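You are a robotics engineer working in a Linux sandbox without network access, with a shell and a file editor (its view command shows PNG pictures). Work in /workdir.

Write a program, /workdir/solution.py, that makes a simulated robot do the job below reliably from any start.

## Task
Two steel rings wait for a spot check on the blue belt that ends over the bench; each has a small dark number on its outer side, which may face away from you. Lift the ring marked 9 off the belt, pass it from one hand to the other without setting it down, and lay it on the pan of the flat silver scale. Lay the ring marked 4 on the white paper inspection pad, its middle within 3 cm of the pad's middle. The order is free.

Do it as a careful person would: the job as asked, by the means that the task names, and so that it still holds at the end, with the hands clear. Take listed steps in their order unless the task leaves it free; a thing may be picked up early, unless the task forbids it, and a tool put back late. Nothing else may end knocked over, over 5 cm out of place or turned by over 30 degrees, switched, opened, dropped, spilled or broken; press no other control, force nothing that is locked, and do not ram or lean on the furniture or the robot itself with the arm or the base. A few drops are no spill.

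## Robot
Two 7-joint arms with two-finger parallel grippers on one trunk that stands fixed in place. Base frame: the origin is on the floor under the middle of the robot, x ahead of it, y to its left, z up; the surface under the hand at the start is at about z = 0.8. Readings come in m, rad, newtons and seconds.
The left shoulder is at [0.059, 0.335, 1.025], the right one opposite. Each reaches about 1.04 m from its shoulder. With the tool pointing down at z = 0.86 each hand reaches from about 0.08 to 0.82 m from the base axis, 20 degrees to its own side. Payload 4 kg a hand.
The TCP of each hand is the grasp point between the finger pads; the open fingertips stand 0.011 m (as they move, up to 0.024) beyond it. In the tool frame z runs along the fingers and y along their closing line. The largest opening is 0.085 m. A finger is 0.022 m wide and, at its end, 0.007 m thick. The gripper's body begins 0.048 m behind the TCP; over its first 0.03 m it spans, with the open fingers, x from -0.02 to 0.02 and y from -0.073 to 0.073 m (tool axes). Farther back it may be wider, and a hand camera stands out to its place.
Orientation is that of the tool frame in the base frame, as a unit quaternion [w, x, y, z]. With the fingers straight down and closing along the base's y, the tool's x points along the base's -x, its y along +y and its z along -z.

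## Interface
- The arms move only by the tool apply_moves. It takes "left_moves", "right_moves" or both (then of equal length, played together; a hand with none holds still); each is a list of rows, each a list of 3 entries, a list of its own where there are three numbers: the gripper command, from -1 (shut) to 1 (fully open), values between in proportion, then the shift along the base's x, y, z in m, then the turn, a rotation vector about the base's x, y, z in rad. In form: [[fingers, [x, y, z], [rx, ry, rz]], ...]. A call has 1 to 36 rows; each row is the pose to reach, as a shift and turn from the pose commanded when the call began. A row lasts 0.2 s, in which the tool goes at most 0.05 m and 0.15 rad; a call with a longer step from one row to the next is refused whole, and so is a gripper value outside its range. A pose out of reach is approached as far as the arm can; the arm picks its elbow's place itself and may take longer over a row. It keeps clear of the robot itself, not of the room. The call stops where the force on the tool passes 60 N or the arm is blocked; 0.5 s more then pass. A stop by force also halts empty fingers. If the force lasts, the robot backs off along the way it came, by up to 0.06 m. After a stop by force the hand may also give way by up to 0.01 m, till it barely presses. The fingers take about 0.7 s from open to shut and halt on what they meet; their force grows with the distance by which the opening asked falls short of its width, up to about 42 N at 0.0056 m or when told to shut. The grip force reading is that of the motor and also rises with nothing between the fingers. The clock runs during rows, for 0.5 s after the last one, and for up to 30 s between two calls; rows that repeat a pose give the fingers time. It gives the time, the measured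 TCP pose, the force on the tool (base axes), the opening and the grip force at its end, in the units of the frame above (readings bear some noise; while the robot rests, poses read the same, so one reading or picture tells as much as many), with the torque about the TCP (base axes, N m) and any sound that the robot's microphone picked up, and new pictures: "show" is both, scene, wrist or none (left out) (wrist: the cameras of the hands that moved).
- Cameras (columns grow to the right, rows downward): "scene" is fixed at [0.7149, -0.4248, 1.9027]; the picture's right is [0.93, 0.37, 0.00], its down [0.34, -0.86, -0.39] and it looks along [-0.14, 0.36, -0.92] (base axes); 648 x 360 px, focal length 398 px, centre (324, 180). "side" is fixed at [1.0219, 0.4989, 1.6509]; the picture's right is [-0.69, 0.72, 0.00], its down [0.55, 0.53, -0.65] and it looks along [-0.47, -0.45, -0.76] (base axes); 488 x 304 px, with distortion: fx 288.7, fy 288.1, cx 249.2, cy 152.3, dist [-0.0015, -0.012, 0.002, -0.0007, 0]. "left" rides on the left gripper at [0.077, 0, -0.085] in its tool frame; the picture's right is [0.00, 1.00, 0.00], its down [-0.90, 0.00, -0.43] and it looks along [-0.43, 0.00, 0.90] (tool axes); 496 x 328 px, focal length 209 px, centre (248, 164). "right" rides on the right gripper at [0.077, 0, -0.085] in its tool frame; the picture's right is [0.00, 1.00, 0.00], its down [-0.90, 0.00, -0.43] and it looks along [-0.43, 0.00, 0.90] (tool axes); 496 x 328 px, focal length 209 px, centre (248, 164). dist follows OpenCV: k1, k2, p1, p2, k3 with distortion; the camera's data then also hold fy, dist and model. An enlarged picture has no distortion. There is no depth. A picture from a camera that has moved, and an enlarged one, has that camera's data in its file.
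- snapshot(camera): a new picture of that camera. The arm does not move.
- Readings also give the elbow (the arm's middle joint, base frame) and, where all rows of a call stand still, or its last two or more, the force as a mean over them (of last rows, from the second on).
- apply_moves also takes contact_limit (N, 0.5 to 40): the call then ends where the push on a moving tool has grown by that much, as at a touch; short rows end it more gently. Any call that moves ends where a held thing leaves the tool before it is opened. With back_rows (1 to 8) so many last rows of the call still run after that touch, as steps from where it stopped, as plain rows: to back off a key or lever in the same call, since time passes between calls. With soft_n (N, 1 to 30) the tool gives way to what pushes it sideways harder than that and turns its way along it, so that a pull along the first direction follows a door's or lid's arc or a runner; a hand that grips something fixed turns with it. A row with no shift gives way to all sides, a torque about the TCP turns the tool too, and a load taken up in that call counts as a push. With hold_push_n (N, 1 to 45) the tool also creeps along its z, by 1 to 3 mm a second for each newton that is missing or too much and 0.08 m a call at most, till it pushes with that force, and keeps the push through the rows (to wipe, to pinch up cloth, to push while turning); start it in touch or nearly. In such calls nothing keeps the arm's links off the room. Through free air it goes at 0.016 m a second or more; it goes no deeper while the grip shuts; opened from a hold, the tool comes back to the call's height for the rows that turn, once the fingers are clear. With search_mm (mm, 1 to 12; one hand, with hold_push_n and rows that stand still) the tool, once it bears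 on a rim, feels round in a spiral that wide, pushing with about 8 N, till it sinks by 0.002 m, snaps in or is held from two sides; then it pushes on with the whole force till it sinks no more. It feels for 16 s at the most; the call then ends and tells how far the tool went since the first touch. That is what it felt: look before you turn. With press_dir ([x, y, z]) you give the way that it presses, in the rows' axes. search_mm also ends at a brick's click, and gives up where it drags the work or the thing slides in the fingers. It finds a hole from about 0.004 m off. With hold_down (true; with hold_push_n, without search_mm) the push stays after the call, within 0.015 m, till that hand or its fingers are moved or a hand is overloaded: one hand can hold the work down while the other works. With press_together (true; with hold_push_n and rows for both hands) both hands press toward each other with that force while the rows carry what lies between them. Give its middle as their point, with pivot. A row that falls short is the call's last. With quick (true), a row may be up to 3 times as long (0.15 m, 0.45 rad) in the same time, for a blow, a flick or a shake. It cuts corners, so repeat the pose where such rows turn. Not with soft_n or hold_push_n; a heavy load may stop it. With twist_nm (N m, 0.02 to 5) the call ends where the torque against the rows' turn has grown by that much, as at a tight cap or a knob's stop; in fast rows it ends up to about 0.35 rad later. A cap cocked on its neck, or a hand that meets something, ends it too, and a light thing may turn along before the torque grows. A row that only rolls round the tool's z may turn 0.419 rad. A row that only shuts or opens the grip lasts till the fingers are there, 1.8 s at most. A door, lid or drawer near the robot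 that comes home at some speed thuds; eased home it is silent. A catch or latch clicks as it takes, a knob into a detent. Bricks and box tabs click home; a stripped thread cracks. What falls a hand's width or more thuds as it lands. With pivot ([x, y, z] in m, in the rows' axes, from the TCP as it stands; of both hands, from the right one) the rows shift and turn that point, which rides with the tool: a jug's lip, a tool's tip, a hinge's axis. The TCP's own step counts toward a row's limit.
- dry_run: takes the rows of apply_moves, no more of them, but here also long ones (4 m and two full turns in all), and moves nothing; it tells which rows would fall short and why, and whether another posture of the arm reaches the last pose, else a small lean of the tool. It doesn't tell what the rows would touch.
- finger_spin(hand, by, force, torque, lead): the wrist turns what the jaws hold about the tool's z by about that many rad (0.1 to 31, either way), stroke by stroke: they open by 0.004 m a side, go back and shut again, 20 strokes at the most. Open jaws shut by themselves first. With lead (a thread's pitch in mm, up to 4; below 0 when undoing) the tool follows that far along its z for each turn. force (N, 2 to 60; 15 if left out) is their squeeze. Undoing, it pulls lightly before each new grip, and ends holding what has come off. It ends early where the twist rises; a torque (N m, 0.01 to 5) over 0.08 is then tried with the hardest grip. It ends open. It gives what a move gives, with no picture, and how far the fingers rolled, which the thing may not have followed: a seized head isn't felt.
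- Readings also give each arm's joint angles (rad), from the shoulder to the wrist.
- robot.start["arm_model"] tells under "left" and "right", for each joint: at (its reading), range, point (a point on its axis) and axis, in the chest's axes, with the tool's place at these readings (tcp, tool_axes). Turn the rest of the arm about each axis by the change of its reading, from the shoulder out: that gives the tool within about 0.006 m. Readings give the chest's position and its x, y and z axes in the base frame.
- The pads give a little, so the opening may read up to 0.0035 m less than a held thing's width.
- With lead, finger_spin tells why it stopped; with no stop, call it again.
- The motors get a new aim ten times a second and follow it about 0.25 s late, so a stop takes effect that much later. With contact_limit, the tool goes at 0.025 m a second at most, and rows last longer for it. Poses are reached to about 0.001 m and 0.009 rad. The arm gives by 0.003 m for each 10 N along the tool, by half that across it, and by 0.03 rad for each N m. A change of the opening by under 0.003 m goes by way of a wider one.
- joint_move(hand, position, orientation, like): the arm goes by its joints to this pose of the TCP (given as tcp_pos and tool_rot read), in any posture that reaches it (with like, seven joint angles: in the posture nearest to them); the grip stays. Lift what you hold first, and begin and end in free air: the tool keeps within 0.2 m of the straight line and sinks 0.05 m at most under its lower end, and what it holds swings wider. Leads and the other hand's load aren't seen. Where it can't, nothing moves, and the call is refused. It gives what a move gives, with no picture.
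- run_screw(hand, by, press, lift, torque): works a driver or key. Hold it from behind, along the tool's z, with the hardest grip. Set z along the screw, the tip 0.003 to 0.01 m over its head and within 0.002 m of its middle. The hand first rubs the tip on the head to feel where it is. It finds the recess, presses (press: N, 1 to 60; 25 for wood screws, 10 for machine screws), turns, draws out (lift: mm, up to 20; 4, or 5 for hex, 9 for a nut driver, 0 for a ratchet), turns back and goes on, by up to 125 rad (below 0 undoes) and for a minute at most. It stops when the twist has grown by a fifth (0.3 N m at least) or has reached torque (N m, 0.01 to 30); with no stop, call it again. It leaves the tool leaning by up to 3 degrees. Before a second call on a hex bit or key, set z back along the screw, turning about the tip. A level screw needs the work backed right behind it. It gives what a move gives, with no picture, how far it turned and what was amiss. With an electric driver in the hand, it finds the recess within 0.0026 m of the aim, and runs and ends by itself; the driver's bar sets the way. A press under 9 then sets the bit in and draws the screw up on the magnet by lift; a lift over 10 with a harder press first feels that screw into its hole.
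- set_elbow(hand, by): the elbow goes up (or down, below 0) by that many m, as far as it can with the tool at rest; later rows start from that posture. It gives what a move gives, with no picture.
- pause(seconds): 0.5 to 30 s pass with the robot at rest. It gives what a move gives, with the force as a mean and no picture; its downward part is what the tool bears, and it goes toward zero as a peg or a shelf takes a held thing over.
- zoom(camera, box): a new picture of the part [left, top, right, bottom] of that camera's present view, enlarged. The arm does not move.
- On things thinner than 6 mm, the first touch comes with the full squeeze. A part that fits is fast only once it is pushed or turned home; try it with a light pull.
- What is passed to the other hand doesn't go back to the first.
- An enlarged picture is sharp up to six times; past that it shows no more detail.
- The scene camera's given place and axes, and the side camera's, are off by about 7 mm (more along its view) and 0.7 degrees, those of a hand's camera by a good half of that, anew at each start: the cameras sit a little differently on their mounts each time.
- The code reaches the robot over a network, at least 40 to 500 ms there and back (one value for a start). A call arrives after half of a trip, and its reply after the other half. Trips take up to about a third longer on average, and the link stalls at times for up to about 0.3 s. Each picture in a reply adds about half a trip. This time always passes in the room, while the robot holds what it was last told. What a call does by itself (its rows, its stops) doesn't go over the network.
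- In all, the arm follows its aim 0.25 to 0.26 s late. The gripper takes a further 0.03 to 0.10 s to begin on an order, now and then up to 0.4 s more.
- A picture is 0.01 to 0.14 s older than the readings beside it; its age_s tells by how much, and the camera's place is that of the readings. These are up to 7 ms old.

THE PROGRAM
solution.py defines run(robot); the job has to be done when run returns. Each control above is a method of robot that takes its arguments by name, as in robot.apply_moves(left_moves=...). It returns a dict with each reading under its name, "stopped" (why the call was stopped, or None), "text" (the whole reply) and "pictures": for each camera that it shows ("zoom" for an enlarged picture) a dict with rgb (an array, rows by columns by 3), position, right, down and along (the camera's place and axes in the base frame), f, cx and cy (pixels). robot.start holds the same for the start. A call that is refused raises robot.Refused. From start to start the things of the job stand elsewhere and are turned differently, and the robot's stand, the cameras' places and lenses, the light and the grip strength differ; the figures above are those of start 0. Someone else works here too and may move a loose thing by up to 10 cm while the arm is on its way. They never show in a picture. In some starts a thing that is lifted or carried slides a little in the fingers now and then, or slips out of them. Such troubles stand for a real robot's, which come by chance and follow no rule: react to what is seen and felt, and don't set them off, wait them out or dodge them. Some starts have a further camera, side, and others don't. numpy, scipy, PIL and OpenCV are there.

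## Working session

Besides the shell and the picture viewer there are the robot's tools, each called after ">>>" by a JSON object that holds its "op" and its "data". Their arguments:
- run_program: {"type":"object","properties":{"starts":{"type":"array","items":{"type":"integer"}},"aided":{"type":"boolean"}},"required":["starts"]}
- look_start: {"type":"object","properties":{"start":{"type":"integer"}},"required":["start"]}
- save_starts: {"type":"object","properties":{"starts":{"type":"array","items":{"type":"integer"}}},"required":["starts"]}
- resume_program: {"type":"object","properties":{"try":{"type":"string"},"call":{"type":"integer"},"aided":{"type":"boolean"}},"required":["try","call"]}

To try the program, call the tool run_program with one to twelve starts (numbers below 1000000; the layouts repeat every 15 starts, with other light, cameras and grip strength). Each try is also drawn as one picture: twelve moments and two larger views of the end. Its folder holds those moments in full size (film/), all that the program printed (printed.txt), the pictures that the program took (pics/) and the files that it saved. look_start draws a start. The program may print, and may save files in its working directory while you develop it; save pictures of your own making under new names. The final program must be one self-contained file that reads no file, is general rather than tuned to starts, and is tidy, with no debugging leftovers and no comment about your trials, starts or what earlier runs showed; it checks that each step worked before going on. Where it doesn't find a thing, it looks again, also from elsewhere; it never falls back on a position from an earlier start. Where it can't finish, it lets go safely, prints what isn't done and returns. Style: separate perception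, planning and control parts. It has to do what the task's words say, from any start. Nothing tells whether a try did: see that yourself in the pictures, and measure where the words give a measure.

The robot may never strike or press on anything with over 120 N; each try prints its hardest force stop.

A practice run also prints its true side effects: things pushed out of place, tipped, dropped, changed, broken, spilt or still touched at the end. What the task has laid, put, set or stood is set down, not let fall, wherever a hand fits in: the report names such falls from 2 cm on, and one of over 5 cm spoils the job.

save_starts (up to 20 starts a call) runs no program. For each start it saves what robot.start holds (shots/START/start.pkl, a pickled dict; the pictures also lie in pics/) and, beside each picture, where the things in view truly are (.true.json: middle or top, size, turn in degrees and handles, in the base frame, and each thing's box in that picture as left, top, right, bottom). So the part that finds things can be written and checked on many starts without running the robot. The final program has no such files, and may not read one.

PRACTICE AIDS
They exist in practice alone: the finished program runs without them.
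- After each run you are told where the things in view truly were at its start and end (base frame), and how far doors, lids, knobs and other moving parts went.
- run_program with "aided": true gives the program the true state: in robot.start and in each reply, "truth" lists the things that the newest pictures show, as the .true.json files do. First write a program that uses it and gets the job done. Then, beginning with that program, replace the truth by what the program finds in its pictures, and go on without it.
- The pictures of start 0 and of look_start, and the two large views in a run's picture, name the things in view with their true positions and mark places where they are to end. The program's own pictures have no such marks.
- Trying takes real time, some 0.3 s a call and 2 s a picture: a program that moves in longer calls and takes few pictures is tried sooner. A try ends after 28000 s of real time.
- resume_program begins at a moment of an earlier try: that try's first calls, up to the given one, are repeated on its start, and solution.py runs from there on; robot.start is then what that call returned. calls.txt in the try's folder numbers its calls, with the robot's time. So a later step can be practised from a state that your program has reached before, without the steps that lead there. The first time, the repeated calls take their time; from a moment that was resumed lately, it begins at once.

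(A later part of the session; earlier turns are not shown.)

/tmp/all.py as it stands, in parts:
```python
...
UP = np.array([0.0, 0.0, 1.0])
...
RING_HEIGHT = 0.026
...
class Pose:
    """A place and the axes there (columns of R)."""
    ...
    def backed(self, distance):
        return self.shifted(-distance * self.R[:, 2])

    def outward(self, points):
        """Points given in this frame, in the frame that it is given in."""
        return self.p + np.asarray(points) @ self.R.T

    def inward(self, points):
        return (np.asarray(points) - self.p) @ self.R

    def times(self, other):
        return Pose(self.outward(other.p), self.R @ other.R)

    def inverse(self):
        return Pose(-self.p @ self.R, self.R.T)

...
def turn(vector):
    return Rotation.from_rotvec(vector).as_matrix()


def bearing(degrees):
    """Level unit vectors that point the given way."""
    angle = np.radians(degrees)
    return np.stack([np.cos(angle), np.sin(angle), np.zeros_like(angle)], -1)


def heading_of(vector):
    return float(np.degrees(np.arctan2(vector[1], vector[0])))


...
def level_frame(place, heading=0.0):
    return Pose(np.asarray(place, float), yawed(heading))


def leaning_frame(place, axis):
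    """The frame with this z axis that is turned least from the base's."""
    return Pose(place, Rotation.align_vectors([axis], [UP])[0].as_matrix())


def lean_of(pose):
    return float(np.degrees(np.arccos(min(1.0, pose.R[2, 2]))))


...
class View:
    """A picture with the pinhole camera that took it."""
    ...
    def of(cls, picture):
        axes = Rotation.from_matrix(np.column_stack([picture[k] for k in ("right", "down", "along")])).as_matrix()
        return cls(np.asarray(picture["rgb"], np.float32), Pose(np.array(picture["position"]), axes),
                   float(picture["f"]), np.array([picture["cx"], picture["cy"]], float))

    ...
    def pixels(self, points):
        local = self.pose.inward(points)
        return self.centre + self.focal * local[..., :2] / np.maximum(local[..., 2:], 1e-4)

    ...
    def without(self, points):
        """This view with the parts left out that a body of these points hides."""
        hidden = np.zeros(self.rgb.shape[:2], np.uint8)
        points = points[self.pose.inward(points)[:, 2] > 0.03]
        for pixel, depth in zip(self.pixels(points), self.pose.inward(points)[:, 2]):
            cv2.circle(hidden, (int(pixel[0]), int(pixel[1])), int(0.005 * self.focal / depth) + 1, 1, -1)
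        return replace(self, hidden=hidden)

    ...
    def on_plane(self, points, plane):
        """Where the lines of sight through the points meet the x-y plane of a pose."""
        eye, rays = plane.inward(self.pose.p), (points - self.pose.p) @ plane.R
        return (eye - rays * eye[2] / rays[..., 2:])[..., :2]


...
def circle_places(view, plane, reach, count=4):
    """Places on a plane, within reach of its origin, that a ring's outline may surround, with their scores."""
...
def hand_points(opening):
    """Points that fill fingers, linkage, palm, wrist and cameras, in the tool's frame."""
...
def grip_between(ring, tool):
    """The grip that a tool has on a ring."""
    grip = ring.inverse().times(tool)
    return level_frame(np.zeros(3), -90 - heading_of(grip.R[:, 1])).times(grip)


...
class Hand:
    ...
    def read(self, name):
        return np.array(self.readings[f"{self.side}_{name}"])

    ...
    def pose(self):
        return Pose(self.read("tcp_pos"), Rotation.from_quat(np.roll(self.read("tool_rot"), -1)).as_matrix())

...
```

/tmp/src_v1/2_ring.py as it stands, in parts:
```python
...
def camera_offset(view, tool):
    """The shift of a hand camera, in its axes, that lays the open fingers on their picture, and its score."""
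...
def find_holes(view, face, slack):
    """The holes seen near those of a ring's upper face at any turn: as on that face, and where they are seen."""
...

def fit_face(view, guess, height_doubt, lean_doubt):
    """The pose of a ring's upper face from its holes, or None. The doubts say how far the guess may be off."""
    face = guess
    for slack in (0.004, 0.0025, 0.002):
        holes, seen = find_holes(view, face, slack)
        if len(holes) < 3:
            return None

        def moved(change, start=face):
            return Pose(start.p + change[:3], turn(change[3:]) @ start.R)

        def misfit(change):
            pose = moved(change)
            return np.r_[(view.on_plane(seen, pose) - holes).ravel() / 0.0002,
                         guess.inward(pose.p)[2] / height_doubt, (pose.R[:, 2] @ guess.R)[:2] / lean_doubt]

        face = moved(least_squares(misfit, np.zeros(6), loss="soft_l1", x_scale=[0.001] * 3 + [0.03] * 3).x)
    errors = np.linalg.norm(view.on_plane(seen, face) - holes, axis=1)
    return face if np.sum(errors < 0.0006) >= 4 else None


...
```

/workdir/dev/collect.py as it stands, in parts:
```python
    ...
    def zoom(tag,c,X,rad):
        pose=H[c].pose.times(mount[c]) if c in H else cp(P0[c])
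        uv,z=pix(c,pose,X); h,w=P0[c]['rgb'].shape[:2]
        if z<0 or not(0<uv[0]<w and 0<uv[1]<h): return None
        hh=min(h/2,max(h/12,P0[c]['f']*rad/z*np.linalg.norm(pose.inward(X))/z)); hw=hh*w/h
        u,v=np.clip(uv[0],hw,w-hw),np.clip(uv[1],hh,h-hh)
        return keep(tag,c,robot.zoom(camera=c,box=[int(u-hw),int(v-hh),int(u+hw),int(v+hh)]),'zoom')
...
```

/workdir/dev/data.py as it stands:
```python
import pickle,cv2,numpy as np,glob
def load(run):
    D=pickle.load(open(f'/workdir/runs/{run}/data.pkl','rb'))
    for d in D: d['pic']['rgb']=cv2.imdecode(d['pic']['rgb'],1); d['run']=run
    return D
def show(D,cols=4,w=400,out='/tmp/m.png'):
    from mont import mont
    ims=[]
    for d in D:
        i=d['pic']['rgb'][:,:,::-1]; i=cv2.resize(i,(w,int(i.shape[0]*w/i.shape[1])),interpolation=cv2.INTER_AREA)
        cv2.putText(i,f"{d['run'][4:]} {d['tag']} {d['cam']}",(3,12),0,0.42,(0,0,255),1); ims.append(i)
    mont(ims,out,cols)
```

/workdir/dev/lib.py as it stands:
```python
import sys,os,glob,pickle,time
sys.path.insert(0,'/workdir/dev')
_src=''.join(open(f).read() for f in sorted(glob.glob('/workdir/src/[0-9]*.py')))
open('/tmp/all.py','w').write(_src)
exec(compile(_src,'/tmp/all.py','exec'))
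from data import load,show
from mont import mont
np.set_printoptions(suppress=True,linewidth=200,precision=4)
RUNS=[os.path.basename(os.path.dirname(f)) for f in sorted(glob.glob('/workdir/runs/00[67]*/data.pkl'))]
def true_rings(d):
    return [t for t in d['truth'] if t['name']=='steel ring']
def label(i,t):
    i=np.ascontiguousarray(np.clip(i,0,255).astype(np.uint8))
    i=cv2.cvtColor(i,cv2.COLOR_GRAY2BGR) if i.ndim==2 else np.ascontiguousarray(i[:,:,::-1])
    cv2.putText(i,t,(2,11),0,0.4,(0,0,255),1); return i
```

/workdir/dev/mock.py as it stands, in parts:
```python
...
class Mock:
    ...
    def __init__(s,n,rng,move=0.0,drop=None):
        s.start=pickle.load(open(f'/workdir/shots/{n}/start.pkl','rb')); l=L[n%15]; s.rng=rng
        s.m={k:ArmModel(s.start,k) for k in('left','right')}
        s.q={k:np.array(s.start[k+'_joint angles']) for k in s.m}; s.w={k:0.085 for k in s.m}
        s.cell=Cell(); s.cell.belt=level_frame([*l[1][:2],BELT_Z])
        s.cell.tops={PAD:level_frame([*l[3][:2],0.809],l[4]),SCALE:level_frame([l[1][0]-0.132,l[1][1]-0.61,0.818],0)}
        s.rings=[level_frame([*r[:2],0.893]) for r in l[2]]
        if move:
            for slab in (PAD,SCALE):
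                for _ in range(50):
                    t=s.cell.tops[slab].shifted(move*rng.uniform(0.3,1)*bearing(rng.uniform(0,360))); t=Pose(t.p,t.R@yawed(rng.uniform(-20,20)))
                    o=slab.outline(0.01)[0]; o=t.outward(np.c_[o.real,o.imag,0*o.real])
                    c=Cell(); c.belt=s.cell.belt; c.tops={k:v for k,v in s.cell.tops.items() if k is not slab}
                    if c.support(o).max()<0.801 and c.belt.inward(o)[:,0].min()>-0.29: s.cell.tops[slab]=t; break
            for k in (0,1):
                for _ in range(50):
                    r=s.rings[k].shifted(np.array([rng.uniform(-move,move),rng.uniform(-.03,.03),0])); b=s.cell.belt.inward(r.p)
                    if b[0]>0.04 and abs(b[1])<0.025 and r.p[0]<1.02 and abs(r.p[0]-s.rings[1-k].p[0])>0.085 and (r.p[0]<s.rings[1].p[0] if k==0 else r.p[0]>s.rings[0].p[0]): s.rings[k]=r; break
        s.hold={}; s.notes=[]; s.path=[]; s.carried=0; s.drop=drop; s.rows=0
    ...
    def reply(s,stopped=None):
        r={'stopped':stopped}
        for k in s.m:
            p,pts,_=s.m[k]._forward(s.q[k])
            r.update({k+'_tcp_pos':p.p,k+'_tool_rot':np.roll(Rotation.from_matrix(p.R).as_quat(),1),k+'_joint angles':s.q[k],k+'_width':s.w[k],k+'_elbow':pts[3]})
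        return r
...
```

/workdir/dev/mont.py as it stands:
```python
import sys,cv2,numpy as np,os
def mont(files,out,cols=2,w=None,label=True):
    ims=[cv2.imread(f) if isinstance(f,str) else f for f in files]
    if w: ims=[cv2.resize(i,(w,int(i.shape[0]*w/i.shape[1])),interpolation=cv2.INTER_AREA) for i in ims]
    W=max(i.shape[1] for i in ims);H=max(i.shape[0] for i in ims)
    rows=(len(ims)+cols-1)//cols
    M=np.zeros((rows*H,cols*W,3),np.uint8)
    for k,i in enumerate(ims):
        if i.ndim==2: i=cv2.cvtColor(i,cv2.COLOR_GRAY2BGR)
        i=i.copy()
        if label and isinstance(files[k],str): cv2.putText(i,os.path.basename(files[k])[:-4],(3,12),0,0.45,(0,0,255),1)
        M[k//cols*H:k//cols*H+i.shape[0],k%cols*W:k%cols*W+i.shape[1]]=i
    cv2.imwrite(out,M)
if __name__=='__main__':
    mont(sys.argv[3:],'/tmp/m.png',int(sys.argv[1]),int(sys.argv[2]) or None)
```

```bash
cd /workdir/dev; python3 mont.py 3 496 ../runs/011_start24/pics/008_left.png ../runs/011_start24/pics/016_left.png $(ls ../runs/011_start23/pics/*.png | awk -F/ '{n=substr($NF,1,3)+0; if(n>=26&&n<=40)print}' | head -4); ls ../runs/011_start23/pics/ | grep png | tr '\n' ' '; grep -n -A34 ">> set_down  right" ../runs/011_start27/trace.txt | cut -c1-190 | head -50
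```

```text
000_left.png 000_right.png 000_scene.png 000_side.png 003_zoom.png 007_zoom.png 009_left.png 011_left.png 012_zoom.png 013_zoom.png 014_scene.png 015_scene.png 016_zoom.png 017_zoom.png 018_zoom.png 019_zoom.png 020_zoom.png 021_zoom.png 025_zoom.png 042_left.png 043_zoom.png 046_zoom.png 075_zoom.png 089_left.png 090_zoom.png 093_zoom.png 108_zoom.png 112_zoom.png 114_zoom.png 116_zoom.png 128_right.png 129_zoom.png 132_right.png 133_zoom.png 141_right.png 142_zoom.png 127:>> set_down  right P[ 0.408 -0.32   0.831]lean0.0h0 70
128-    fit_ring  P[ 0.408 -0.32   0.863]lean0.4h0 0.020 -> None (0.1s)
129-    GRIP right [ -4.9 -32.8  19. ] tilt27.9 roll-0.0
130-  R t152.3 rows2  [ 0.438 -0.336  0.875] h70 t28 err [ 0.  -0.  -0.1] q [-0.9  0.5 -0.6  2.1 -0.3  0.6  1.8] el1.39 w0.0108 F [ 0.6 -0.1 -3.1]  
131-  R t153.8 rows2 feel [ 0.438 -0.336  0.84 ] h70 t28 err [  0.1   0.3 -27.5] q [-0.9  0.5 -0.6  2.1 -0.3  0.6  1.8] el1.39 w0.0108 F [-0.8  0.4 -4.2] stopped in row 1 (right hand): the f
132-  R t155.3 rows4  [ 0.438 -0.336  0.898] h70 t28 err [-0.5  0.  -0.3] q [-0.9  0.5 -0.7  2.1 -0.3  0.7  1.8] el1.40 w0.0108 F [-0.3  0.8 -4.2]  
133->> back_off 
134->> lay  right scale
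135-    laying_heading  right P[ 0.408 -0.32   0.831]lean0.0h0 -> 70 (0.1s)
136->> carry  right P[ 0.371 -0.423  0.891]lean0.0h0 70
137-  R t157.8 rows8  [ 0.4   -0.439  0.91 ] h70 t28 err [ 0.4 -1.2 -1.2] q [-1.2  0.5 -0.6  2.  -0.3  0.9  2. ] el1.40 w0.0108 F [ 0.6  0.8 -3.5]  
138-    find_slab  scale P[ 0.391 -0.32   0.818]lean0.0h0 0.130 -> P[ 0.391 -0.32   0.818]lean0.0h0 (0.4s)
139-    fit_ring  P[ 0.37  -0.422  0.892]lean0.2h0 0.020 -> None (0.1s)
140-    GRIP right [ -4.9 -32.8  19. ] tilt27.9 roll-0.0
141-    laying_heading  right P[ 0.408 -0.32   0.831]lean0.0h0 -> 70 (0.1s)
142->> carry  right P[ 0.408 -0.32   0.863]lean0.0h0 70
143-  R t161.4 rows8  [ 0.438 -0.336  0.882] h70 t28 err [-0.4 -0.5 -0.1] q [-0.9  0.5 -0.7  2.1 -0.3  0.6  1.8] el1.39 w0.0108 F [ 0.8 -0.4 -3.3]  
144-    slab_has_left  scale P[ 0.391 -0.32   0.818]lean0.0h0 -> False (0.1s)
145:>> set_down  right P[ 0.408 -0.32   0.831]lean0.0h0 70
146-    fit_ring  P[ 0.409 -0.319  0.863]lean0.2h0 0.020 -> None (0.1s)
147-    GRIP right [ -4.9 -32.8  19. ] tilt27.9 roll-0.0
148-  R t163.3 rows2  [ 0.438 -0.336  0.875] h70 t28 err [-1.1 -0.3 -0.2] q [-0.9  0.5 -0.7  2.1 -0.3  0.6  1.8] el1.39 w0.0108 F [ 0.9 -0.3 -0.4]  
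149-  R t164.7 rows2 feel [ 0.438 -0.336  0.84 ] h70 t28 err [  0.6  -1.  -26.8] q [-0.9  0.6 -0.6  2.1 -0.3  0.6  1.8] el1.38 w0.0108 F [-0.6  0.6 -3.2] stopped in row 1 (right hand): the f
150-  R t166.3 rows4  [ 0.437 -0.335  0.897] h70 t28 err [-0.6  0.8 -0.3] q [-0.9  0.5 -0.7  2.1 -0.3  0.7  1.8] el1.40 w0.0108 F [ 0.4  0.2 -3.2]  
151->> back_off 
152->> lay  right scale
153-    laying_heading  right P[ 0.408 -0.32   0.831]lean0.0h0 -> 70 (0.1s)
154->> carry  right P[ 0.371 -0.423  0.891]lean0.0h0 70
155-  R t168.8 rows8  [ 0.4   -0.439  0.91 ] h70 t28 err [-0.5  1.3  0.5] q [-1.2  0.5 -0.6  2.  -0.3  0.9  2. ] el1.40 w0.0108 F [-0.2  0.  -4.7]  
156-    find_slab  scale P[ 0.391 -0.32   0.818]lean0.0h0 0.130 -> P[ 0.391 -0.32   0.818]lean0.0h0 (0.4s)
157-    fit_ring  P[ 0.372 -0.425  0.89 ]lean0.4h0 0.020 -> None (0.1s)
158-    GRIP right [ -4.9 -32.8  19. ] tilt27.9 roll-0.0
159-    laying_heading  right P[ 0.408 -0.32   0.831]lean0.0h0 -> 70 (0.1s)
160->> carry  right P[ 0.408 -0.32   0.863]lean0.0h0 70
161-  R t171.9 rows8  [ 0.438 -0.336  0.882] h70 t28 err [10.  28.7 -8. ] q [-1.   0.5 -0.7  2.1 -0.3  0.7  1.8] el1.39 w0.0002 F [-0.9  1.  -0.9] stopped in row 6 (right hand): the held thi
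162->> back_off 
163-  R t174.1 rows3  [ 0.428 -0.364  0.89 ] h70 t28 err [0.3 1.9 0. ] q [-1.   0.5 -0.7  2.1 -0.3  0.7  1.8] el1.39 w0.0851 F [-0.6  0.5  1.6]  
164-  R t175.8 rows5  [ 0.426 -0.369  0.939] h70 t28 err [ 0.1  1.3 -0.4] q [-1.   0.4 -0.7  2.  -0.3  0.9  1.8] el1.41 w0.0851 F [ 0.4  0.6 -0.1]  
165->> pick  right ring9@P[ 0.399 -0.348  0.871]lean0.1h-0
166-  R t177.1 rows3  [ 0.426 -0.369  0.939] h70 t28 err [ 0.2  1.2 -0.2] q [-1.   0.4 -0.7  2.  -0.3  0.9  1.8] el1.41 w0.0851 F [-0.3  1.1 -1. ]  
167->> search_ring  right ring9@P[ 0.399 -0.348  0.871]lean0.1h-0
168-  R t179.4 rows7  [ 0.395 -0.393  0.977] h90 t30 err [0.7 2.2 0.1] q [-1.1  0.4 -0.7  1.8 -0.2  1.2  2. ] el1.41 w0.0851 F [ 0.1 -0.2  0.3]  
169-    fit_ring  P[ 0.397 -0.367  0.831]lean0.0h0 0.015 -> P[ 0.397 -0.368  0.832]lean0.6h0 (0.1s)
170-    choose_grip  right ring9@P[ 0.397 -0.368  0.832]lean0.6h0 -> [90,P[-0.002  0.     0.008]lean155.0h0] (0.2s)
171-  R t182.8 rows8  [ 0.396 -0.37   0.872] h90 t25 err [ 0.9  1.  -0. ] q [-1.   0.6 -0.7  2.  -0.1  0.8  2. ] el1.38 w0.0851 F [0.1 0.3 0.3]  
172-    fit_ring  P[ 0.397 -0.368  0.832]lean0.6h0 0.020 -> P[ 0.397 -0.368  0.831]lean0.4h0 (0.1s)
173-  R t184.3 rows2  [ 0.397 -0.37   0.871] h90 t25 err [0.7 1.8 0.2] q [-1.   0.6 -0.7  2.  -0.1  0.8  2. ] el1.38 w0.0851 F [0.3 0.  0. ]  
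174-  R t185.5 rows2  [ 0.397 -0.369  0.871] h90 t25 err [ 0.8  1.5 -0.8] q [-1.   0.6 -0.7  2.  -0.1  0.8  2. ] el1.38 w0.0851 F [-0.7 -0.8  0. ]  
175-  R t186.6 rows2  [ 0.397 -0.369  0.871] h90 t25 err [ 1.   1.3 -0.6] q [-1.   0.6 -0.7  2.  -0.1  0.8  2. ] el1.38 w0.0851 F [ 1.  -0.2  0.8]  
176-  R t188.8 rows2 feel [ 0.397 -0.369  0.839] h90 t25 err [-0.5  1.8 -0.2] q [-0.9  0.6 -0.6  2.  -0.1  0.7  2. ] el1.36 w0.0851 F [ 0.2 -0.8  0.3]  
```

View /tmp/m.png

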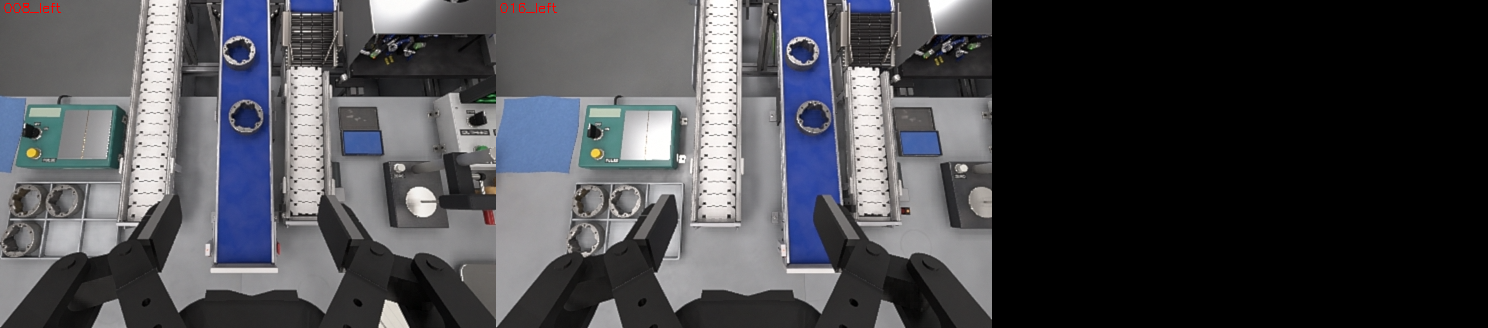

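```bash
cd /workdir/dev; ls ../runs/011_start27/pics/ | grep png | tr '\n' ' '; grep -n -E "t1(3[0-9]|4[0-9]|5[0-2])\.|GRIP" ../runs/011_start27/trace.txt | cut -c1-170 | sed -n 5,32p; P=../runs/011_start27/pics; F=$(ls $P/*.png | awk -F/ '{n=substr($NF,1,3)+0; if(n>=78&&n<=108)print}' | grep -E "zoom|right" | tail -7); echo $F; python3 mont.py 3 496 $F ../runs/011_start23/pics/042_left.png ../runs/011_start23/pics/046_zoom.png
```

```text
000_left.png 000_right.png 000_scene.png 000_side.png 003_zoom.png 006_zoom.png 008_left.png 010_left.png 011_zoom.png 012_zoom.png 014_scene.png 015_scene.png 016_zoom.png 017_zoom.png 018_zoom.png 019_zoom.png 020_zoom.png 021_zoom.png 025_zoom.png 037_left.png 038_zoom.png 040_zoom.png 051_left.png 052_zoom.png 054_left.png 055_zoom.png 064_left.png 065_zoom.png 070_zoom.png 081_zoom.png 085_zoom.png 087_zoom.png 089_zoom.png 102_right.png 103_zoom.png 105_right.png 106_zoom.png 112_right.png 113_zoom.png 116_right.png 117_zoom.png 122_right.png 123_zoom.png 130_right.png 131_zoom.png 134_zoom.png 143_right.png 144_zoom.png 146_right.png 147_zoom.png 155_right.png 156_zoom.png 161_left.png 162_zoom.png 104:    GRIP left [-3.1 -0.6  7.9] tilt52.9 roll0.1
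107:    GRIP left [-3.1 -0.6  7.9] tilt52.9 roll0.1
111:  L t130.0 rows3  [0.409 0.083 0.866] h-80 t53 err [0.7 0.1 0.4] q [-0.7  1.1 -1.1  2.3 -1.  -0.   2.5] el1.24 w0.0852 F [-0.1  0.2  0.2]  
112:  L t131.9 rows6  [0.401 0.126 0.899] h-80 t53 err [ 0.   0.2 -0.1] q [-0.8  0.8 -1.   2.3 -1.   0.4  2.4] el1.33 w0.0852 F [ 0.2 -0.3 -0.8]  
113:  L t133.6 rows4  [0.393 0.173 0.975] h-80 t53 err [-0.   0.7  0.3] q [-1.   0.5 -0.9  2.2 -0.8  0.8  2.2] el1.40 w0.0852 F [ 0.3  0.2 -0.8]  
115:  L t138.2 rows19  [0.64 0.3  1.24] h0 t36 err [-1.2  0.8  0.2] q [-0.3  0.2 -0.5  1.2  0.2  1.1 -0.2] el1.43 w0.0852 F [0.4 0.1 0.2]  
118:  R t143.9 rows23  [ 0.4   -0.428  0.91 ] h70 t28 err [0.3 0.7 0.6] q [-1.5  1.  -1.5  2.   0.6  1.   1.1] el1.27 w0.0108 F [ 0.3 -0.3 -3.5]  
119:  R t146.9 call0.1359098479835228  [ 0.4   -0.428  0.91 ] h70 t28 err [ 0.4 -0.3  0.7] q [-1.1  0.5 -0.6  2.  -0.3  0.9  2. ] el1.40 w0.0108 F [-0.3 -0.2 -4.3]  
122:    GRIP right [ -4.9 -32.8  19. ] tilt27.9 roll-0.0
125:  R t150.4 rows8  [ 0.438 -0.336  0.882] h70 t28 err [-0.1 -0.2 -0.3] q [-0.9  0.5 -0.6  2.1 -0.3  0.6  1.8] el1.39 w0.0108 F [ 0.3 -0.1 -3.5]  
129:    GRIP right [ -4.9 -32.8  19. ] tilt27.9 roll-0.0
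130:  R t152.3 rows2  [ 0.438 -0.336  0.875] h70 t28 err [ 0.  -0.  -0.1] q [-0.9  0.5 -0.6  2.1 -0.3  0.6  1.8] el1.39 w0.0108 F [ 0.6 -0.1 -3.1]  
140:    GRIP right [ -4.9 -32.8  19. ] tilt27.9 roll-0.0
147:    GRIP right [ -4.9 -32.8  19. ] tilt27.9 roll-0.0
158:    GRIP right [ -4.9 -32.8  19. ] tilt27.9 roll-0.0
185:    GRIP right [-2.5 -0.   8.4] tilt25.3 roll-0.4
192:    GRIP right [-2.6 -0.   8.1] tilt25.0 roll-0.9
../runs/011_start27/pics/085_zoom.png ../runs/011_start27/pics/087_zoom.png ../runs/011_start27/pics/089_zoom.png ../runs/011_start27/pics/102_right.png ../runs/011_start27/pics/103_zoom.png ../runs/011_start27/pics/105_right.png ../runs/011_start27/pics/106_zoom.png
```

View /tmp/m.png

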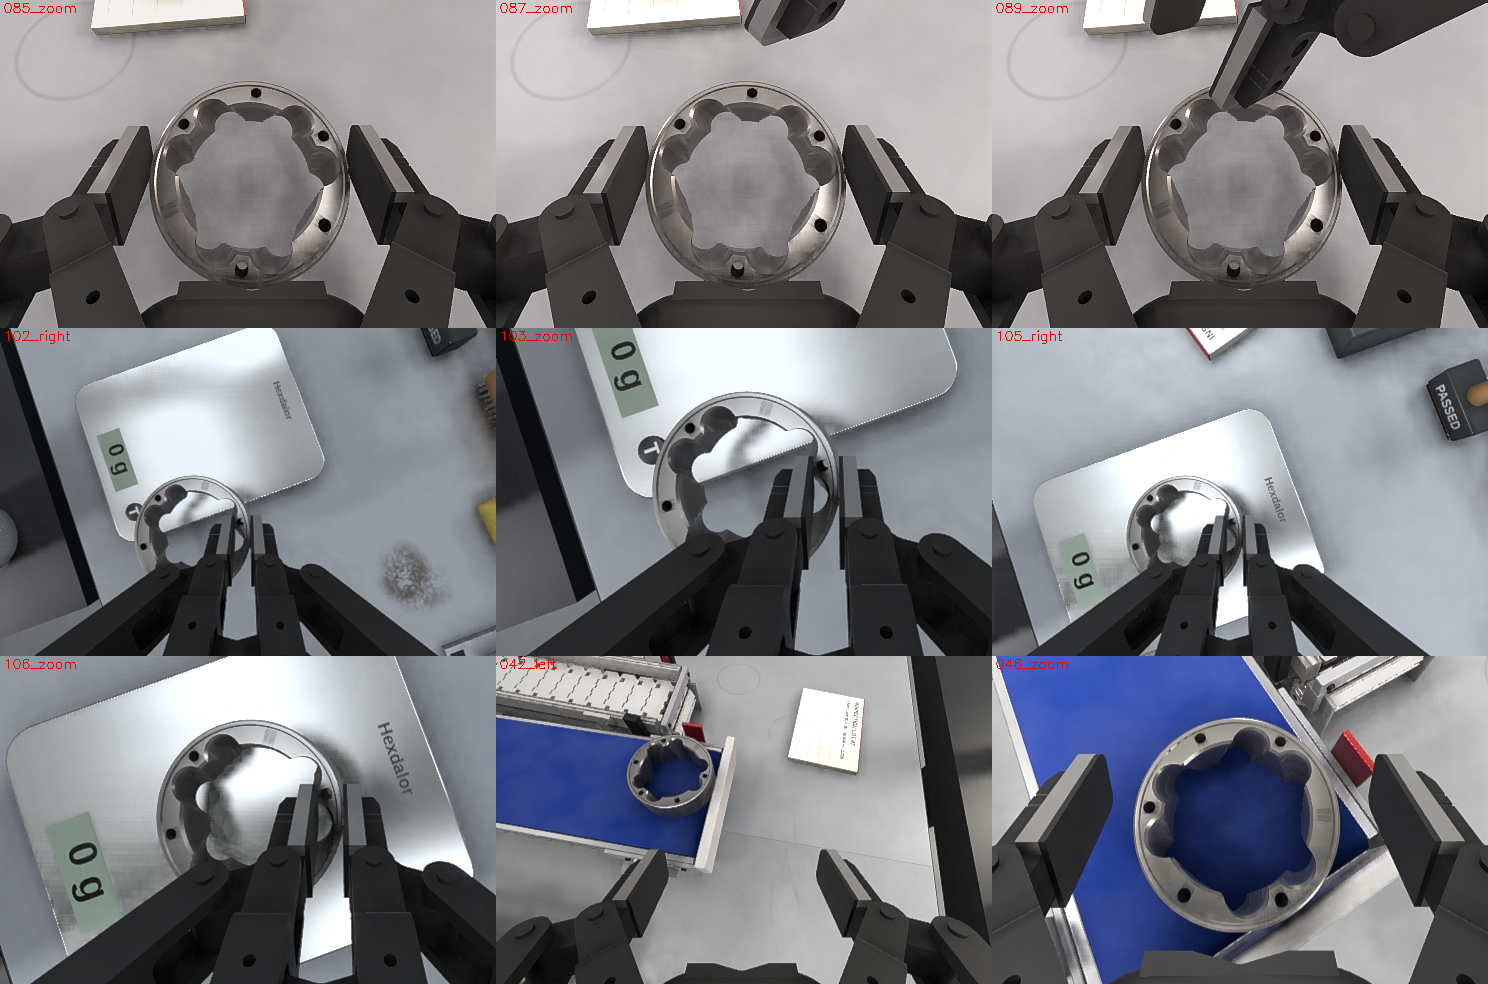

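```bash
cd /workdir/dev; df -h /workdir | tail -1; for d in ../runs/011_*; do echo $(basename $d) $(grep -E "^  R " $d/trace.txt | grep -o " w0.0[01][0-9]*" | uniq | tr -d '\n'); done; grep camera_offset ../runs/011_start27/trace.txt; cat ../runs/011_start27/pics/103_zoom.json; sed -n 106,112p ../runs/011_start27/trace.txt | cut -c1-200; grep -E "R t1(2[0-9])" ../runs/011_start27/trace.txt | cut -c1-200
cat > q1.py <<'E'
from lib import *
import json
def pic(run,name):
    j=json.load(open(f'/workdir/runs/{run}/pics/{name}.json')); j['rgb']=cv2.imread(f'/workdir/runs/{run}/pics/{name}.png')[:,:,::-1]; return View.of(j)
v=pic('011_start27','103_zoom'); off=np.array(eval(sys.argv[1])); v=replace(v,pose=Pose(v.pose.outward(off),v.pose.R))
g=level_frame([0.37,-0.412,0.891+0.013])
for dz in np.arange(0.008,-0.025,-0.004):
    print('%.3f'%dz,[' %.2f'%max([0]+[s for _,s in circle_places(v,Pose(g.p+dz*UP,turn(np.radians(r)*bearing(160))),0.025,1)]) for r in range(-40,41,10)])
E

```

```text
/dev/vda        252G  1.9G   80G   3% /
011_start20 w0.0135 w0.0133
011_start21 w0.0131
011_start22 w0.0142 w0.0137
011_start23 w0.0143
011_start24
011_start25 w0.0139
011_start27 w0.0108 w0.0002
011_start28 w0.0138 w0.0129 w0.0126
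011_start30 w0.0133
011_start33 w0.0142
011_start34 w0.0143 w0.0142
    camera_offset  P[0.326 0.187 1.19 ]lean180.0h180 -> [[-0.     0.001 -0.006],0.681] (0.7s)
    camera_offset  P[ 0.366 -0.087  1.157]lean180.0h180 -> [[ 0.003 -0.    -0.006],0.649] (0.3s)
    camera_offset  P[ 0.42  -0.371  1.14 ]lean152.2h70 -> [[-0. -0. -0.],0.639] (0.4s)
    camera_offset  P[0.64 0.3  1.24]lean143.9h0 -> [[0.    0.001 0.   ],0.649] (0.5s)
{"position": [0.4088, -0.4001, 1.0192], "right": [0.9403, -0.3404, 0.0014], "down": [-0.3401, -0.9397, -0.0367], "along": [0.0139, 0.034, -0.9993], "f": 335.1, "cx": 338.7, "cy": 90.2, "age_s": 0.015}    fit_ring  P[0.41  0.08  0.858]lean0.3h-0 0.020 -> None (0.1s)
    GRIP left [-3.1 -0.6  7.9] tilt52.9 roll0.1
  R t124.5 rows2  [0.422 0.043 0.905] h50 t28 err [-0.4 -0.  -0. ] q [ 0.5  0.4 -0.4  2.   0.4  0.3 -0.3] el1.40 w0.032 F [ 0.7  0.4 -0.3]  
  R t126.7 rows2 feel [0.431 0.055 0.877] h50 t28 err [-0.7 -0.2  0.1] q [ 0.6  0.5 -0.3  2.   0.5  0.2 -0.4] el1.39 w0.032 F [ 0.  -0.2 -1. ]  
  R t128.5 rows3  [0.431 0.055 0.877] h50 t28 err [-0.3 -0.6  0.1] q [ 0.6  0.5 -0.3  2.   0.5  0.2 -0.4] el1.39 w0.0108 F [-1.4  0.9  0.6]  
  L t130.0 rows3  [0.409 0.083 0.866] h-80 t53 err [0.7 0.1 0.4] q [-0.7  1.1 -1.1  2.3 -1.  -0.   2.5] el1.24 w0.0852 F [-0.1  0.2  0.2]  
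  L t131.9 rows6  [0.401 0.126 0.899] h-80 t53 err [ 0.   0.2 -0.1] q [-0.8  0.8 -1.   2.3 -1.   0.4  2.4] el1.33 w0.0852 F [ 0.2 -0.3 -0.8]  
  R t121.3 rows4  [0.414 0.033 0.93 ] h50 t28 err [-0.6  0.5  0.1] q [ 0.4  0.4 -0.5  2.   0.4  0.3 -0.3] el1.42 w0.032 F [-0.3  0.3  0.3]  
  R t123.0 rows3  [0.422 0.043 0.905] h50 t28 err [-0.4  0.1 -0.1] q [ 0.5  0.4 -0.4  2.   0.4  0.3 -0.3] el1.41 w0.032 F [-0.1  0.9  0.3]  
  R t124.5 rows2  [0.422 0.043 0.905] h50 t28 err [-0.4 -0.  -0. ] q [ 0.5  0.4 -0.4  2.   0.4  0.3 -0.3] el1.40 w0.032 F [ 0.7  0.4 -0.3]  
  R t126.7 rows2 feel [0.431 0.055 0.877] h50 t28 err [-0.7 -0.2  0.1] q [ 0.6  0.5 -0.3  2.   0.5  0.2 -0.4] el1.39 w0.032 F [ 0.  -0.2 -1. ]  
  R t128.5 rows3  [0.431 0.055 0.877] h50 t28 err [-0.3 -0.6  0.1] q [ 0.6  0.5 -0.3  2.   0.5  0.2 -0.4] el1.39 w0.0108 F [-1.4  0.9  0.6]  
```

```bash
cd /workdir/dev; sed -n 88,107p ../runs/011_start27/trace.txt | cut -c1-150; python3 q1.py "[0.003,0,-0.006]"; for d in ../runs/011_*; do echo $(basename $d) $(grep -E "^  L " $d/trace.txt | grep -o " w0.0\(7\|80\|81\)[0-9]*" | uniq | tr -d '\n'); done
```

```text
  L t95.7 rows3  [0.981 0.273 0.9  ] h-0 t53 err [-0.9  0.6  0.4] q [ 0.1  1.1  0.2  0.8 -0.2  0.3  0. ] el1.20 w0.0803 F [2.1 0.9 0.4]  
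  L t98.3 rows9  [0.942 0.273 0.935] h-0 t53 err [-0.8  0.2  0.8] q [ 0.2  1.   0.2  1.  -0.2  0.2  0. ] el1.25 w0.0803 F [ 0.2  0.9 -3.4]  
>> hand_over  ring9@P[0.946 0.273 0.926]lean0.5h0
  L t104.2 rows25  [0.448 0.292 0.938] h-70 t53 err [-0.2  0.7 -0.4] q [-1.4  1.2 -1.6  2.1  0.6  0.7  0.9] el1.16 w0.0796 F [ 0.4 -0.2 -2.7]  
  L t108.2 call0.20731455140174337  [0.448 0.292 0.938] h-70 t53 err [-0.2  0.8 -0.3] q [-1.1  0.6 -0.7  2.1 -0.7  0.8  2.2] el1.37 w0.0796 F [-0.3  0
>> carry  left P[0.41  0.08  0.858]lean0.0h0 -80.000
  L t111.8 rows13  [0.409 0.083 0.866] h-80 t53 err [0.5 0.  0.5] q [-0.7  1.1 -1.1  2.3 -1.   0.   2.5] el1.24 w0.0796 F [ 0.   0.5 -3.8]  
    fit_ring  P[0.409 0.08  0.858]lean0.3h-0 0.020 -> None (0.1s)
    GRIP left [-3.1 -0.6  7.9] tilt52.9 roll0.1
    taking_grip P[-0.003 -0.001  0.008]lean127.1h0 -> [130,P[-0.006 -0.033  0.019]lean152.0h0] (0.0s)
  R t114.2 rows3  [ 0.42 -0.37  1.14] h70 t28 err [ 0.2 -0.1  0. ] q [-1.   0.1 -0.5  1.5 -0.4  1.5  1.7] el1.44 w0.032 F [0.1 1.  0. ]  
  R t119.3 rows21  [0.402 0.019 0.965] h50 t28 err [ 0.9 -0.1 -0.6] q [ 0.3  0.3 -0.6  2.   0.3  0.4 -0.2] el1.43 w0.032 F [0.1 0.5 0.3]  
    fit_ring  P[0.41  0.08  0.858]lean0.3h-0 0.020 -> None (0.1s)
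    GRIP left [-3.1 -0.6  7.9] tilt52.9 roll0.1
  R t121.3 rows4  [0.414 0.033 0.93 ] h50 t28 err [-0.6  0.5  0.1] q [ 0.4  0.4 -0.5  2.   0.4  0.3 -0.3] el1.42 w0.032 F [-0.3  0.3  0.3]  
    fit_ring  P[0.41  0.08  0.858]lean0.3h-0 0.020 -> None (0.1s)
    GRIP left [-3.1 -0.6  7.9] tilt52.9 roll0.1
  R t123.0 rows3  [0.422 0.043 0.905] h50 t28 err [-0.4  0.1 -0.1] q [ 0.5  0.4 -0.4  2.   0.4  0.3 -0.3] el1.41 w0.032 F [-0.1  0.9  0.3]  
    fit_ring  P[0.41  0.08  0.858]lean0.3h-0 0.020 -> None (0.1s)
    GRIP left [-3.1 -0.6  7.9] tilt52.9 roll0.1
0.008 [' 0.19', ' 0.18', ' 0.19', ' 0.15', ' 0.20', ' 0.18', ' 0.21', ' 0.25', ' 0.27']
0.004 [' 0.19', ' 0.23', ' 0.23', ' 0.17', ' 0.17', ' 0.18', ' 0.21', ' 0.27', ' 0.26']
0.000 [' 0.24', ' 0.24', ' 0.24', ' 0.21', ' 0.17', ' 0.19', ' 0.23', ' 0.27', ' 0.26']
-0.004 [' 0.28', ' 0.22', ' 0.23', ' 0.22', ' 0.19', ' 0.20', ' 0.25', ' 0.28', ' 0.26']
-0.008 [' 0.30', ' 0.23', ' 0.23', ' 0.27', ' 0.22', ' 0.23', ' 0.27', ' 0.26', ' 0.28']
-0.012 [' 0.28', ' 0.28', ' 0.25', ' 0.30', ' 0.29', ' 0.29', ' 0.30', ' 0.26', ' 0.30']
-0.016 [' 0.27', ' 0.31', ' 0.31', ' 0.35', ' 0.38', ' 0.36', ' 0.33', ' 0.28', ' 0.36']
-0.020 [' 0.28', ' 0.34', ' 0.32', ' 0.37', ' 0.40', ' 0.39', ' 0.34', ' 0.31', ' 0.40']
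-0.024 [' 0.28', ' 0.38', ' 0.31', ' 0.35', ' 0.39', ' 0.38', ' 0.36', ' 0.35', ' 0.41']
011_start20 w0.0799 w0.0794 w0.0799 w0.0801
011_start21
011_start22 w0.0798 w0.0796
011_start23 w0.0801 w0.0793 w0.0798
011_start24
011_start25 w0.0802 w0.0798
011_start27 w0.0796 w0.0803 w0.0796
011_start28 w0.0801 w0.0795 w0.0802 w0.0796
011_start30 w0.0799
011_start33 w0.0797 w0.0798
011_start34 w0.0797
```

>>> {"op": "save_starts", "data": {"starts": [20,21,22,23,24,25,27,28,30,33,34]}}

```text
shots/20: start.pkl, pics/000_scene.true.json, pics/000_right.true.json, pics/000_left.true.json, pics/000_side.true.json
shots/21: start.pkl, pics/000_scene.true.json, pics/000_right.true.json, pics/000_left.true.json, pics/000_side.true.json
shots/22: start.pkl, pics/000_scene.true.json, pics/000_right.true.json, pics/000_left.true.json, pics/000_side.true.json
shots/23: start.pkl, pics/000_scene.true.json, pics/000_right.true.json, pics/000_left.true.json, pics/000_side.true.json
shots/24: start.pkl, pics/000_scene.true.json, pics/000_right.true.json, pics/000_left.true.json, pics/000_side.true.json
shots/25: start.pkl, pics/000_scene.true.json, pics/000_right.true.json, pics/000_left.true.json, pics/000_side.true.json
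shots/27: start.pkl, pics/000_scene.true.json, pics/000_right.true.json, pics/000_left.true.json, pics/000_side.true.json
shots/28: start.pkl, pics/000_scene.true.json, pics/000_right.true.json, pics/000_left.true.json, pics/000_side.true.json
shots/30: start.pkl, pics/000_scene.true.json, pics/000_right.true.json, pics/000_left.true.json, pics/000_side.true.json
shots/33: start.pkl, pics/000_scene.true.json, pics/000_right.true.json, pics/000_left.true.json, pics/000_side.true.json
shots/34: start.pkl, pics/000_scene.true.json, pics/000_right.true.json, pics/000_left.true.json, pics/000_side.true.json
```

```bash
cd /workdir; python3 - <<'E'
s=open('src/2_ring.py').read()
a=s.index('def fit_face(')
s=s[:a]+'''def fit_face(view, guess, doubts, least_holes):
    """The pose of a ring's upper face from its holes, or None.

    The doubts say how far the guess may be off along its x, y and z, and in its lean toward x and y.
    """
    face = guess
    for slack in (0.004, 0.0025, 0.002):
        holes, seen = find_holes(view, face, slack)
        if len(holes) < 3:
            return None

        def moved(change, start=face):
            return Pose(start.p + change[:3], turn(change[3:]) @ start.R)

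        def misfit(change):
            pose = moved(change)
            return np.r_[(view.on_plane(seen, pose) - holes).ravel() / 0.0002,
                         np.r_[guess.inward(pose.p), (pose.R[:, 2] @ guess.R)[:2]] / doubts]

        face = moved(least_squares(misfit, np.zeros(6), loss="soft_l1", x_scale=[0.001] * 3 + [0.03] * 3).x)
    errors = np.linalg.norm(view.on_plane(seen, face) - holes, axis=1)
    return face if np.sum(errors < 0.0006) >= least_holes else None


def ring_under(face):
    return leaning_frame(face.backed(RING_HEIGHT / 2).p, face.R[:, 2])


def fit_ring(view, guess, reach):
    """The pose of the middle of a ring that lies within reach of the guess, or None."""
    top = guess.backed(-RING_HEIGHT / 2)
    for place, _ in circle_places(view, top, reach, 3):
        face = fit_face(view, Pose(place, top.R), (1, 1, 0.01, 0.05, 0.05), 4)
        if face is not None:
            return ring_under(face)
    return None


def fit_held_ring(view, guess):
    """The pose of a ring that may have slid or turned between fingers that close along the guess's y; or None."""
    faces = []
    for roll, drop in itertools.product((0.0, -0.3, 0.3), np.arange(-0.006, 0.022, 0.003)):
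        top = Pose(guess.p - drop * UP, turn(roll * guess.R[:, 1]) @ guess.R).backed(-RING_HEIGHT / 2)
        faces += [(score, roll, Pose(place, top.R)) for place, score in circle_places(view, top, (0.012, 0.002), 1)]
    faces.sort(key=lambda face: 0.15 * abs(face[1]) - face[0])
    for least_holes, (_, _, face) in itertools.product((4, 3), faces[:4]):
        face = fit_face(view, face, (0.004, 0.002, 0.005, 0.15, 0.03), least_holes)
        if face is not None:
            return ring_under(face)
    return next((ring_under(face) for score, roll, face in faces if roll == 0 and score > 0.25), None)
'''
open('src/2_ring.py','w').write(s)
E
cd dev; cat > runpics.py <<'E'
from lib import *
import json,re
def pic(run,name):
    j=json.load(open(f'/workdir/runs/{run}/pics/{name}.json')); j['rgb']=cv2.imread(f'/workdir/runs/{run}/pics/{name}.png')[:,:,::-1]; return View.of(j)
def held(run):
    n=int(run.split('start')[1]); st=pickle.load(open(f'/workdir/shots/{n}/start.pkl','rb'))
    L=open(f'/workdir/runs/{run}/trace.txt').read().split('\n')
    offs=[np.array([float(x) for x in re.search(r'\[\[(.*?)\]',l).group(1).split()]) for l in L if 'camera_offset' in l]
    Z=[os.path.basename(f)[:-4] for f in sorted(glob.glob(f'/workdir/runs/{run}/pics/*zoom.png'))]
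    idx=[i for i,l in enumerate(L) if 'fit_ring' in l or 'camera_offset' in l][2:]
    if len(idx)!=len(Z): print('mismatch',run,len(idx),len(Z)); return
    M={}
    for side in ('left','right'):
        tool=Pose(np.array(st[side+'_tcp_pos']),Rotation.from_quat(np.roll(st[side+'_tool_rot'],-1)).as_matrix()); v=View.of(st['pictures'][side])
        M[side]=(tool.inverse().times(v.pose),camera_offset(v,tool)[0])
    for i,z in zip(idx,Z):
        if 'GRIP' in L[i+1]:
            side=L[i+1].split()[1]; v=pic(run,z); tool=v.pose.times(M[side][0].inverse()); v=replace(v,pose=Pose(v.pose.outward(M[side][1]),v.pose.R))
            g=np.array([float(x) for x in re.search(r'P\[(.*?)\]',L[i]).group(1).split()])
            yield z,side,v,tool,g,L[i+1].split(None,2)[2],'None' in L[i]
E
cat > q2.py <<'E'
from runpics import *
import lib
ims=[]
for run in sorted(os.path.basename(d) for d in glob.glob('/workdir/runs/011_*')):
    for z,side,v,tool,g,old,none in held(run):
        guess=level_frame(g,heading_of(tool.R[:,1])-90)
        w=0.0135 if abs(guess.inward(tool.p)[1])>0.02 else 0.08
        vv=v.without(tool.outward(hand_points(w))) if 'mask' in sys.argv else v
        t=time.time(); r=fit_held_ring(vv,guess); t=time.time()-t
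        ff=lib.fit_face; lib.fit_face=lambda *a:None; r2=fit_held_ring(vv,guess); lib.fit_face=ff
        f=lambda r:'None' if r is None else f"{(grip_between(r,tool).p*1000).round(1)} t{180-lean_of(grip_between(r,tool)):.1f}"
        print(run[4:],z[:3],side[0],'old','FAILED' if none else old[:28],'| new',f(r),'| rim','same' if r is r2 or (r2 is not None and np.allclose(r.p,r2.p)) else 'None' if r2 is None else ((r2.p-r.p)*1000).round(0),f'{t:.1f}s')
E
python3 q2.py > /tmp/q2.txt; grep FAILED /tmp/q2.txt; grep -v FAILED /tmp/q2.txt | awk 'NR%4==0'
```

```text
start20 115 r old FAILED | new [ -5.8 -33.2  18.5] t24.8 | rim [-1. -0.  0.] 0.4s
start20 118 r old FAILED | new [ -5.8 -33.2  18.3] t24.8 | rim [0. 0. 1.] 0.4s
start21 094 r old FAILED | new [ -6.  -33.1  17.3] t27.4 | rim [ 1.  0. -0.] 0.4s
start21 097 r old FAILED | new [ -5.7 -33.2  18.5] t25.2 | rim [ 1.  1. -2.] 0.4s
start23 129 r old FAILED | new [ -6.3 -32.5  17.1] t27.8 | rim same 0.4s
start23 133 r old FAILED | new [ -6.7 -32.   16.8] t27.8 | rim same 0.3s
start27 081 l old FAILED | new [-0.7 -0.1 24.4] t51.7 | rim [-0.  1.  1.] 0.2s
start27 085 l old FAILED | new [-0.7 -0.1 24.3] t51.7 | rim [-0.  0.  1.] 0.2s
start27 087 l old FAILED | new [-0.7 -0.1 24.3] t51.7 | rim [-0.  0.  1.] 0.2s
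start27 089 l old FAILED | new [-0.8 -0.1 24.3] t52.3 | rim [-0.  0.  1.] 0.2s
start27 103 r old FAILED | new [ -6.  -35.8  40. ] t28.3 | rim [ 3. -1.  4.] 0.4s
start27 106 r old FAILED | new [ -6.2 -35.6  40. ] t28.5 | rim [2. 0. 4.] 0.5s
start27 113 r old FAILED | new [ -5.1 -36.   38.1] t26.7 | rim [2. 0. 2.] 0.5s
start27 117 r old FAILED | new [ -5.2 -36.5  43.8] t27.0 | rim [ 3. -1.  6.] 0.4s
start27 123 r old FAILED | new [ -4.7 -35.6  42.1] t26.6 | rim [ 2. -1.  3.] 0.5s
start30 097 r old FAILED | new [ -7.  -33.3  20. ] t29.5 | rim [-0.  0. -2.] 0.5s
start30 100 r old FAILED | new [ -7.  -33.4  20. ] t29.4 | rim [1. 1. 1.] 0.5s
start20 096 l old [-3.3  0.4 10.5] tilt52.8 ro | new [-3.7  0.3 10.9] t52.6 | rim [ 0. -0. -3.] 0.2s
start21 046 l old [-3.3 -0.1  9. ] tilt24.1 ro | new [-3.3 -0.   9.2] t24.2 | rim [-0.  1. -0.] 0.2s
start21 080 l old [-4.2  0.1 13.9] tilt52.5 ro | new [-4.3  0.  14.2] t52.4 | rim [-1.  1.  2.] 0.2s
start22 072 l old [-4.2  0.2  8.7] tilt52.5 ro | new [-4.6  0.1  9.1] t52.3 | rim [-0.  1. -2.] 0.2s
start22 097 r old [ -5.6 -32.7  18.1] tilt24.8 | new [ -5.2 -32.6  18. ] t24.3 | rim [ 0. -0. -0.] 0.2s
start23 116 l old [-4.7  0.2  8.6] tilt52.5 ro | new [-4.2  0.   8.5] t52.4 | rim [-0.  0.  0.] 0.2s
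start25 075 l old [-4.9  0.2  8.6] tilt53.1 ro | new [-4.9 -0.1  8.6] t53.1 | rim [-0. -0. -1.] 0.2s
start25 097 r old [ -6.6 -32.9  20.2] tilt29.6 | new [ -6.3 -32.8  19.7] t29.7 | rim [1. 0. 0.] 0.2s
start27 147 r old [-2.6 -0.   8.1] tilt25.0 ro | new [-2.4 -0.1  8.1] t25.1 | rim [ 0. -0. -0.] 0.2s
start28 072 l old [-4.5 -0.1 13.8] tilt53.3 ro | new [-4.3  0.2 13.9] t53.4 | rim [-0.  0. -1.] 0.2s
start28 094 r old [ -6.4 -33.3  20.9] tilt21.4 | new [ -6.5 -33.   21.4] t21.4 | rim [ 1.  0. -2.] 0.2s
start30 074 l old [-4.3 -0.2  8.3] tilt53.3 ro | new [-4.4 -0.2  8.3] t53.3 | rim [ 0.  1. -1.] 0.2s
start33 046 l old [-2.2 -0.2  8.7] tilt25.1 ro | new [-2.2  0.   8.9] t25.0 | rim [-0.  0.  0.] 0.2s
start33 081 l old [-4.2 -0.2  8.5] tilt53.2 ro | new [-4.3  0.   8.7] t53.2 | rim [0. 0. 1.] 0.2s
start34 037 l old [-2.9 -0.2  6.5] tilt23.8 ro | new [-2.7 -0.1  6.3] t23.8 | rim [-0.  0.  0.] 0.2s
start34 070 l old [-4.2 -0.2 10.5] tilt53.2 ro | new [-4.  -0.1 10.3] t53.0 | rim [0. 0. 0.] 0.2s
```

```bash
cd /workdir/dev; cat > q3.py <<'E'
from runpics import *
run='011_start23'; st=pickle.load(open('/workdir/shots/23/start.pkl','rb'))
tool=Pose(np.array(st['left_tcp_pos']),Rotation.from_quat(np.roll(st['left_tool_rot'],-1)).as_matrix()); off=camera_offset(View.of(st['pictures']['left']),tool)[0]
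belt=level_frame([0.572,0.29,0.88]); ims=[]
B=[((-0.019,-0.008),(-0.067,0.067),0.096),((0.017,0.041),(0.066,0.080),0.105),((0.017,0.041),(-0.078,-0.066),0.105)]
for name,k in (('011_left',4),('042_left',4),('046_zoom',1.6),('025_zoom',1.6)):
    v=pic(run,name); v=replace(v,pose=Pose(v.pose.outward(off),v.pose.R))
    im=cv2.resize(v.rgb.astype(np.uint8)[:,:,::-1],None,fx=k,fy=k,interpolation=cv2.INTER_CUBIC)
    for (x0,x1),(y0,y1),h in B:
        P=v.pixels(belt.outward([[x0,y0,h-.08],[x1,y0,h-.08],[x1,y1,h-.08],[x0,y1,h-.08]]))*k
        cv2.polylines(im,[P.round().astype(np.int32)],True,(0,255,0),1)
    c=np.clip(v.pixels(belt.outward([0.01,0,0.02]))*k,(260,240),np.array(im.shape[1::-1])-(260,240)).astype(int)
    if name!='025_zoom': ims.append(im[c[1]-240:c[1]+240,c[0]-260:c[0]+260].copy())
mont(ims,'/tmp/m.png',3)
E
python3 q3.py
```

```text
(no output)
```

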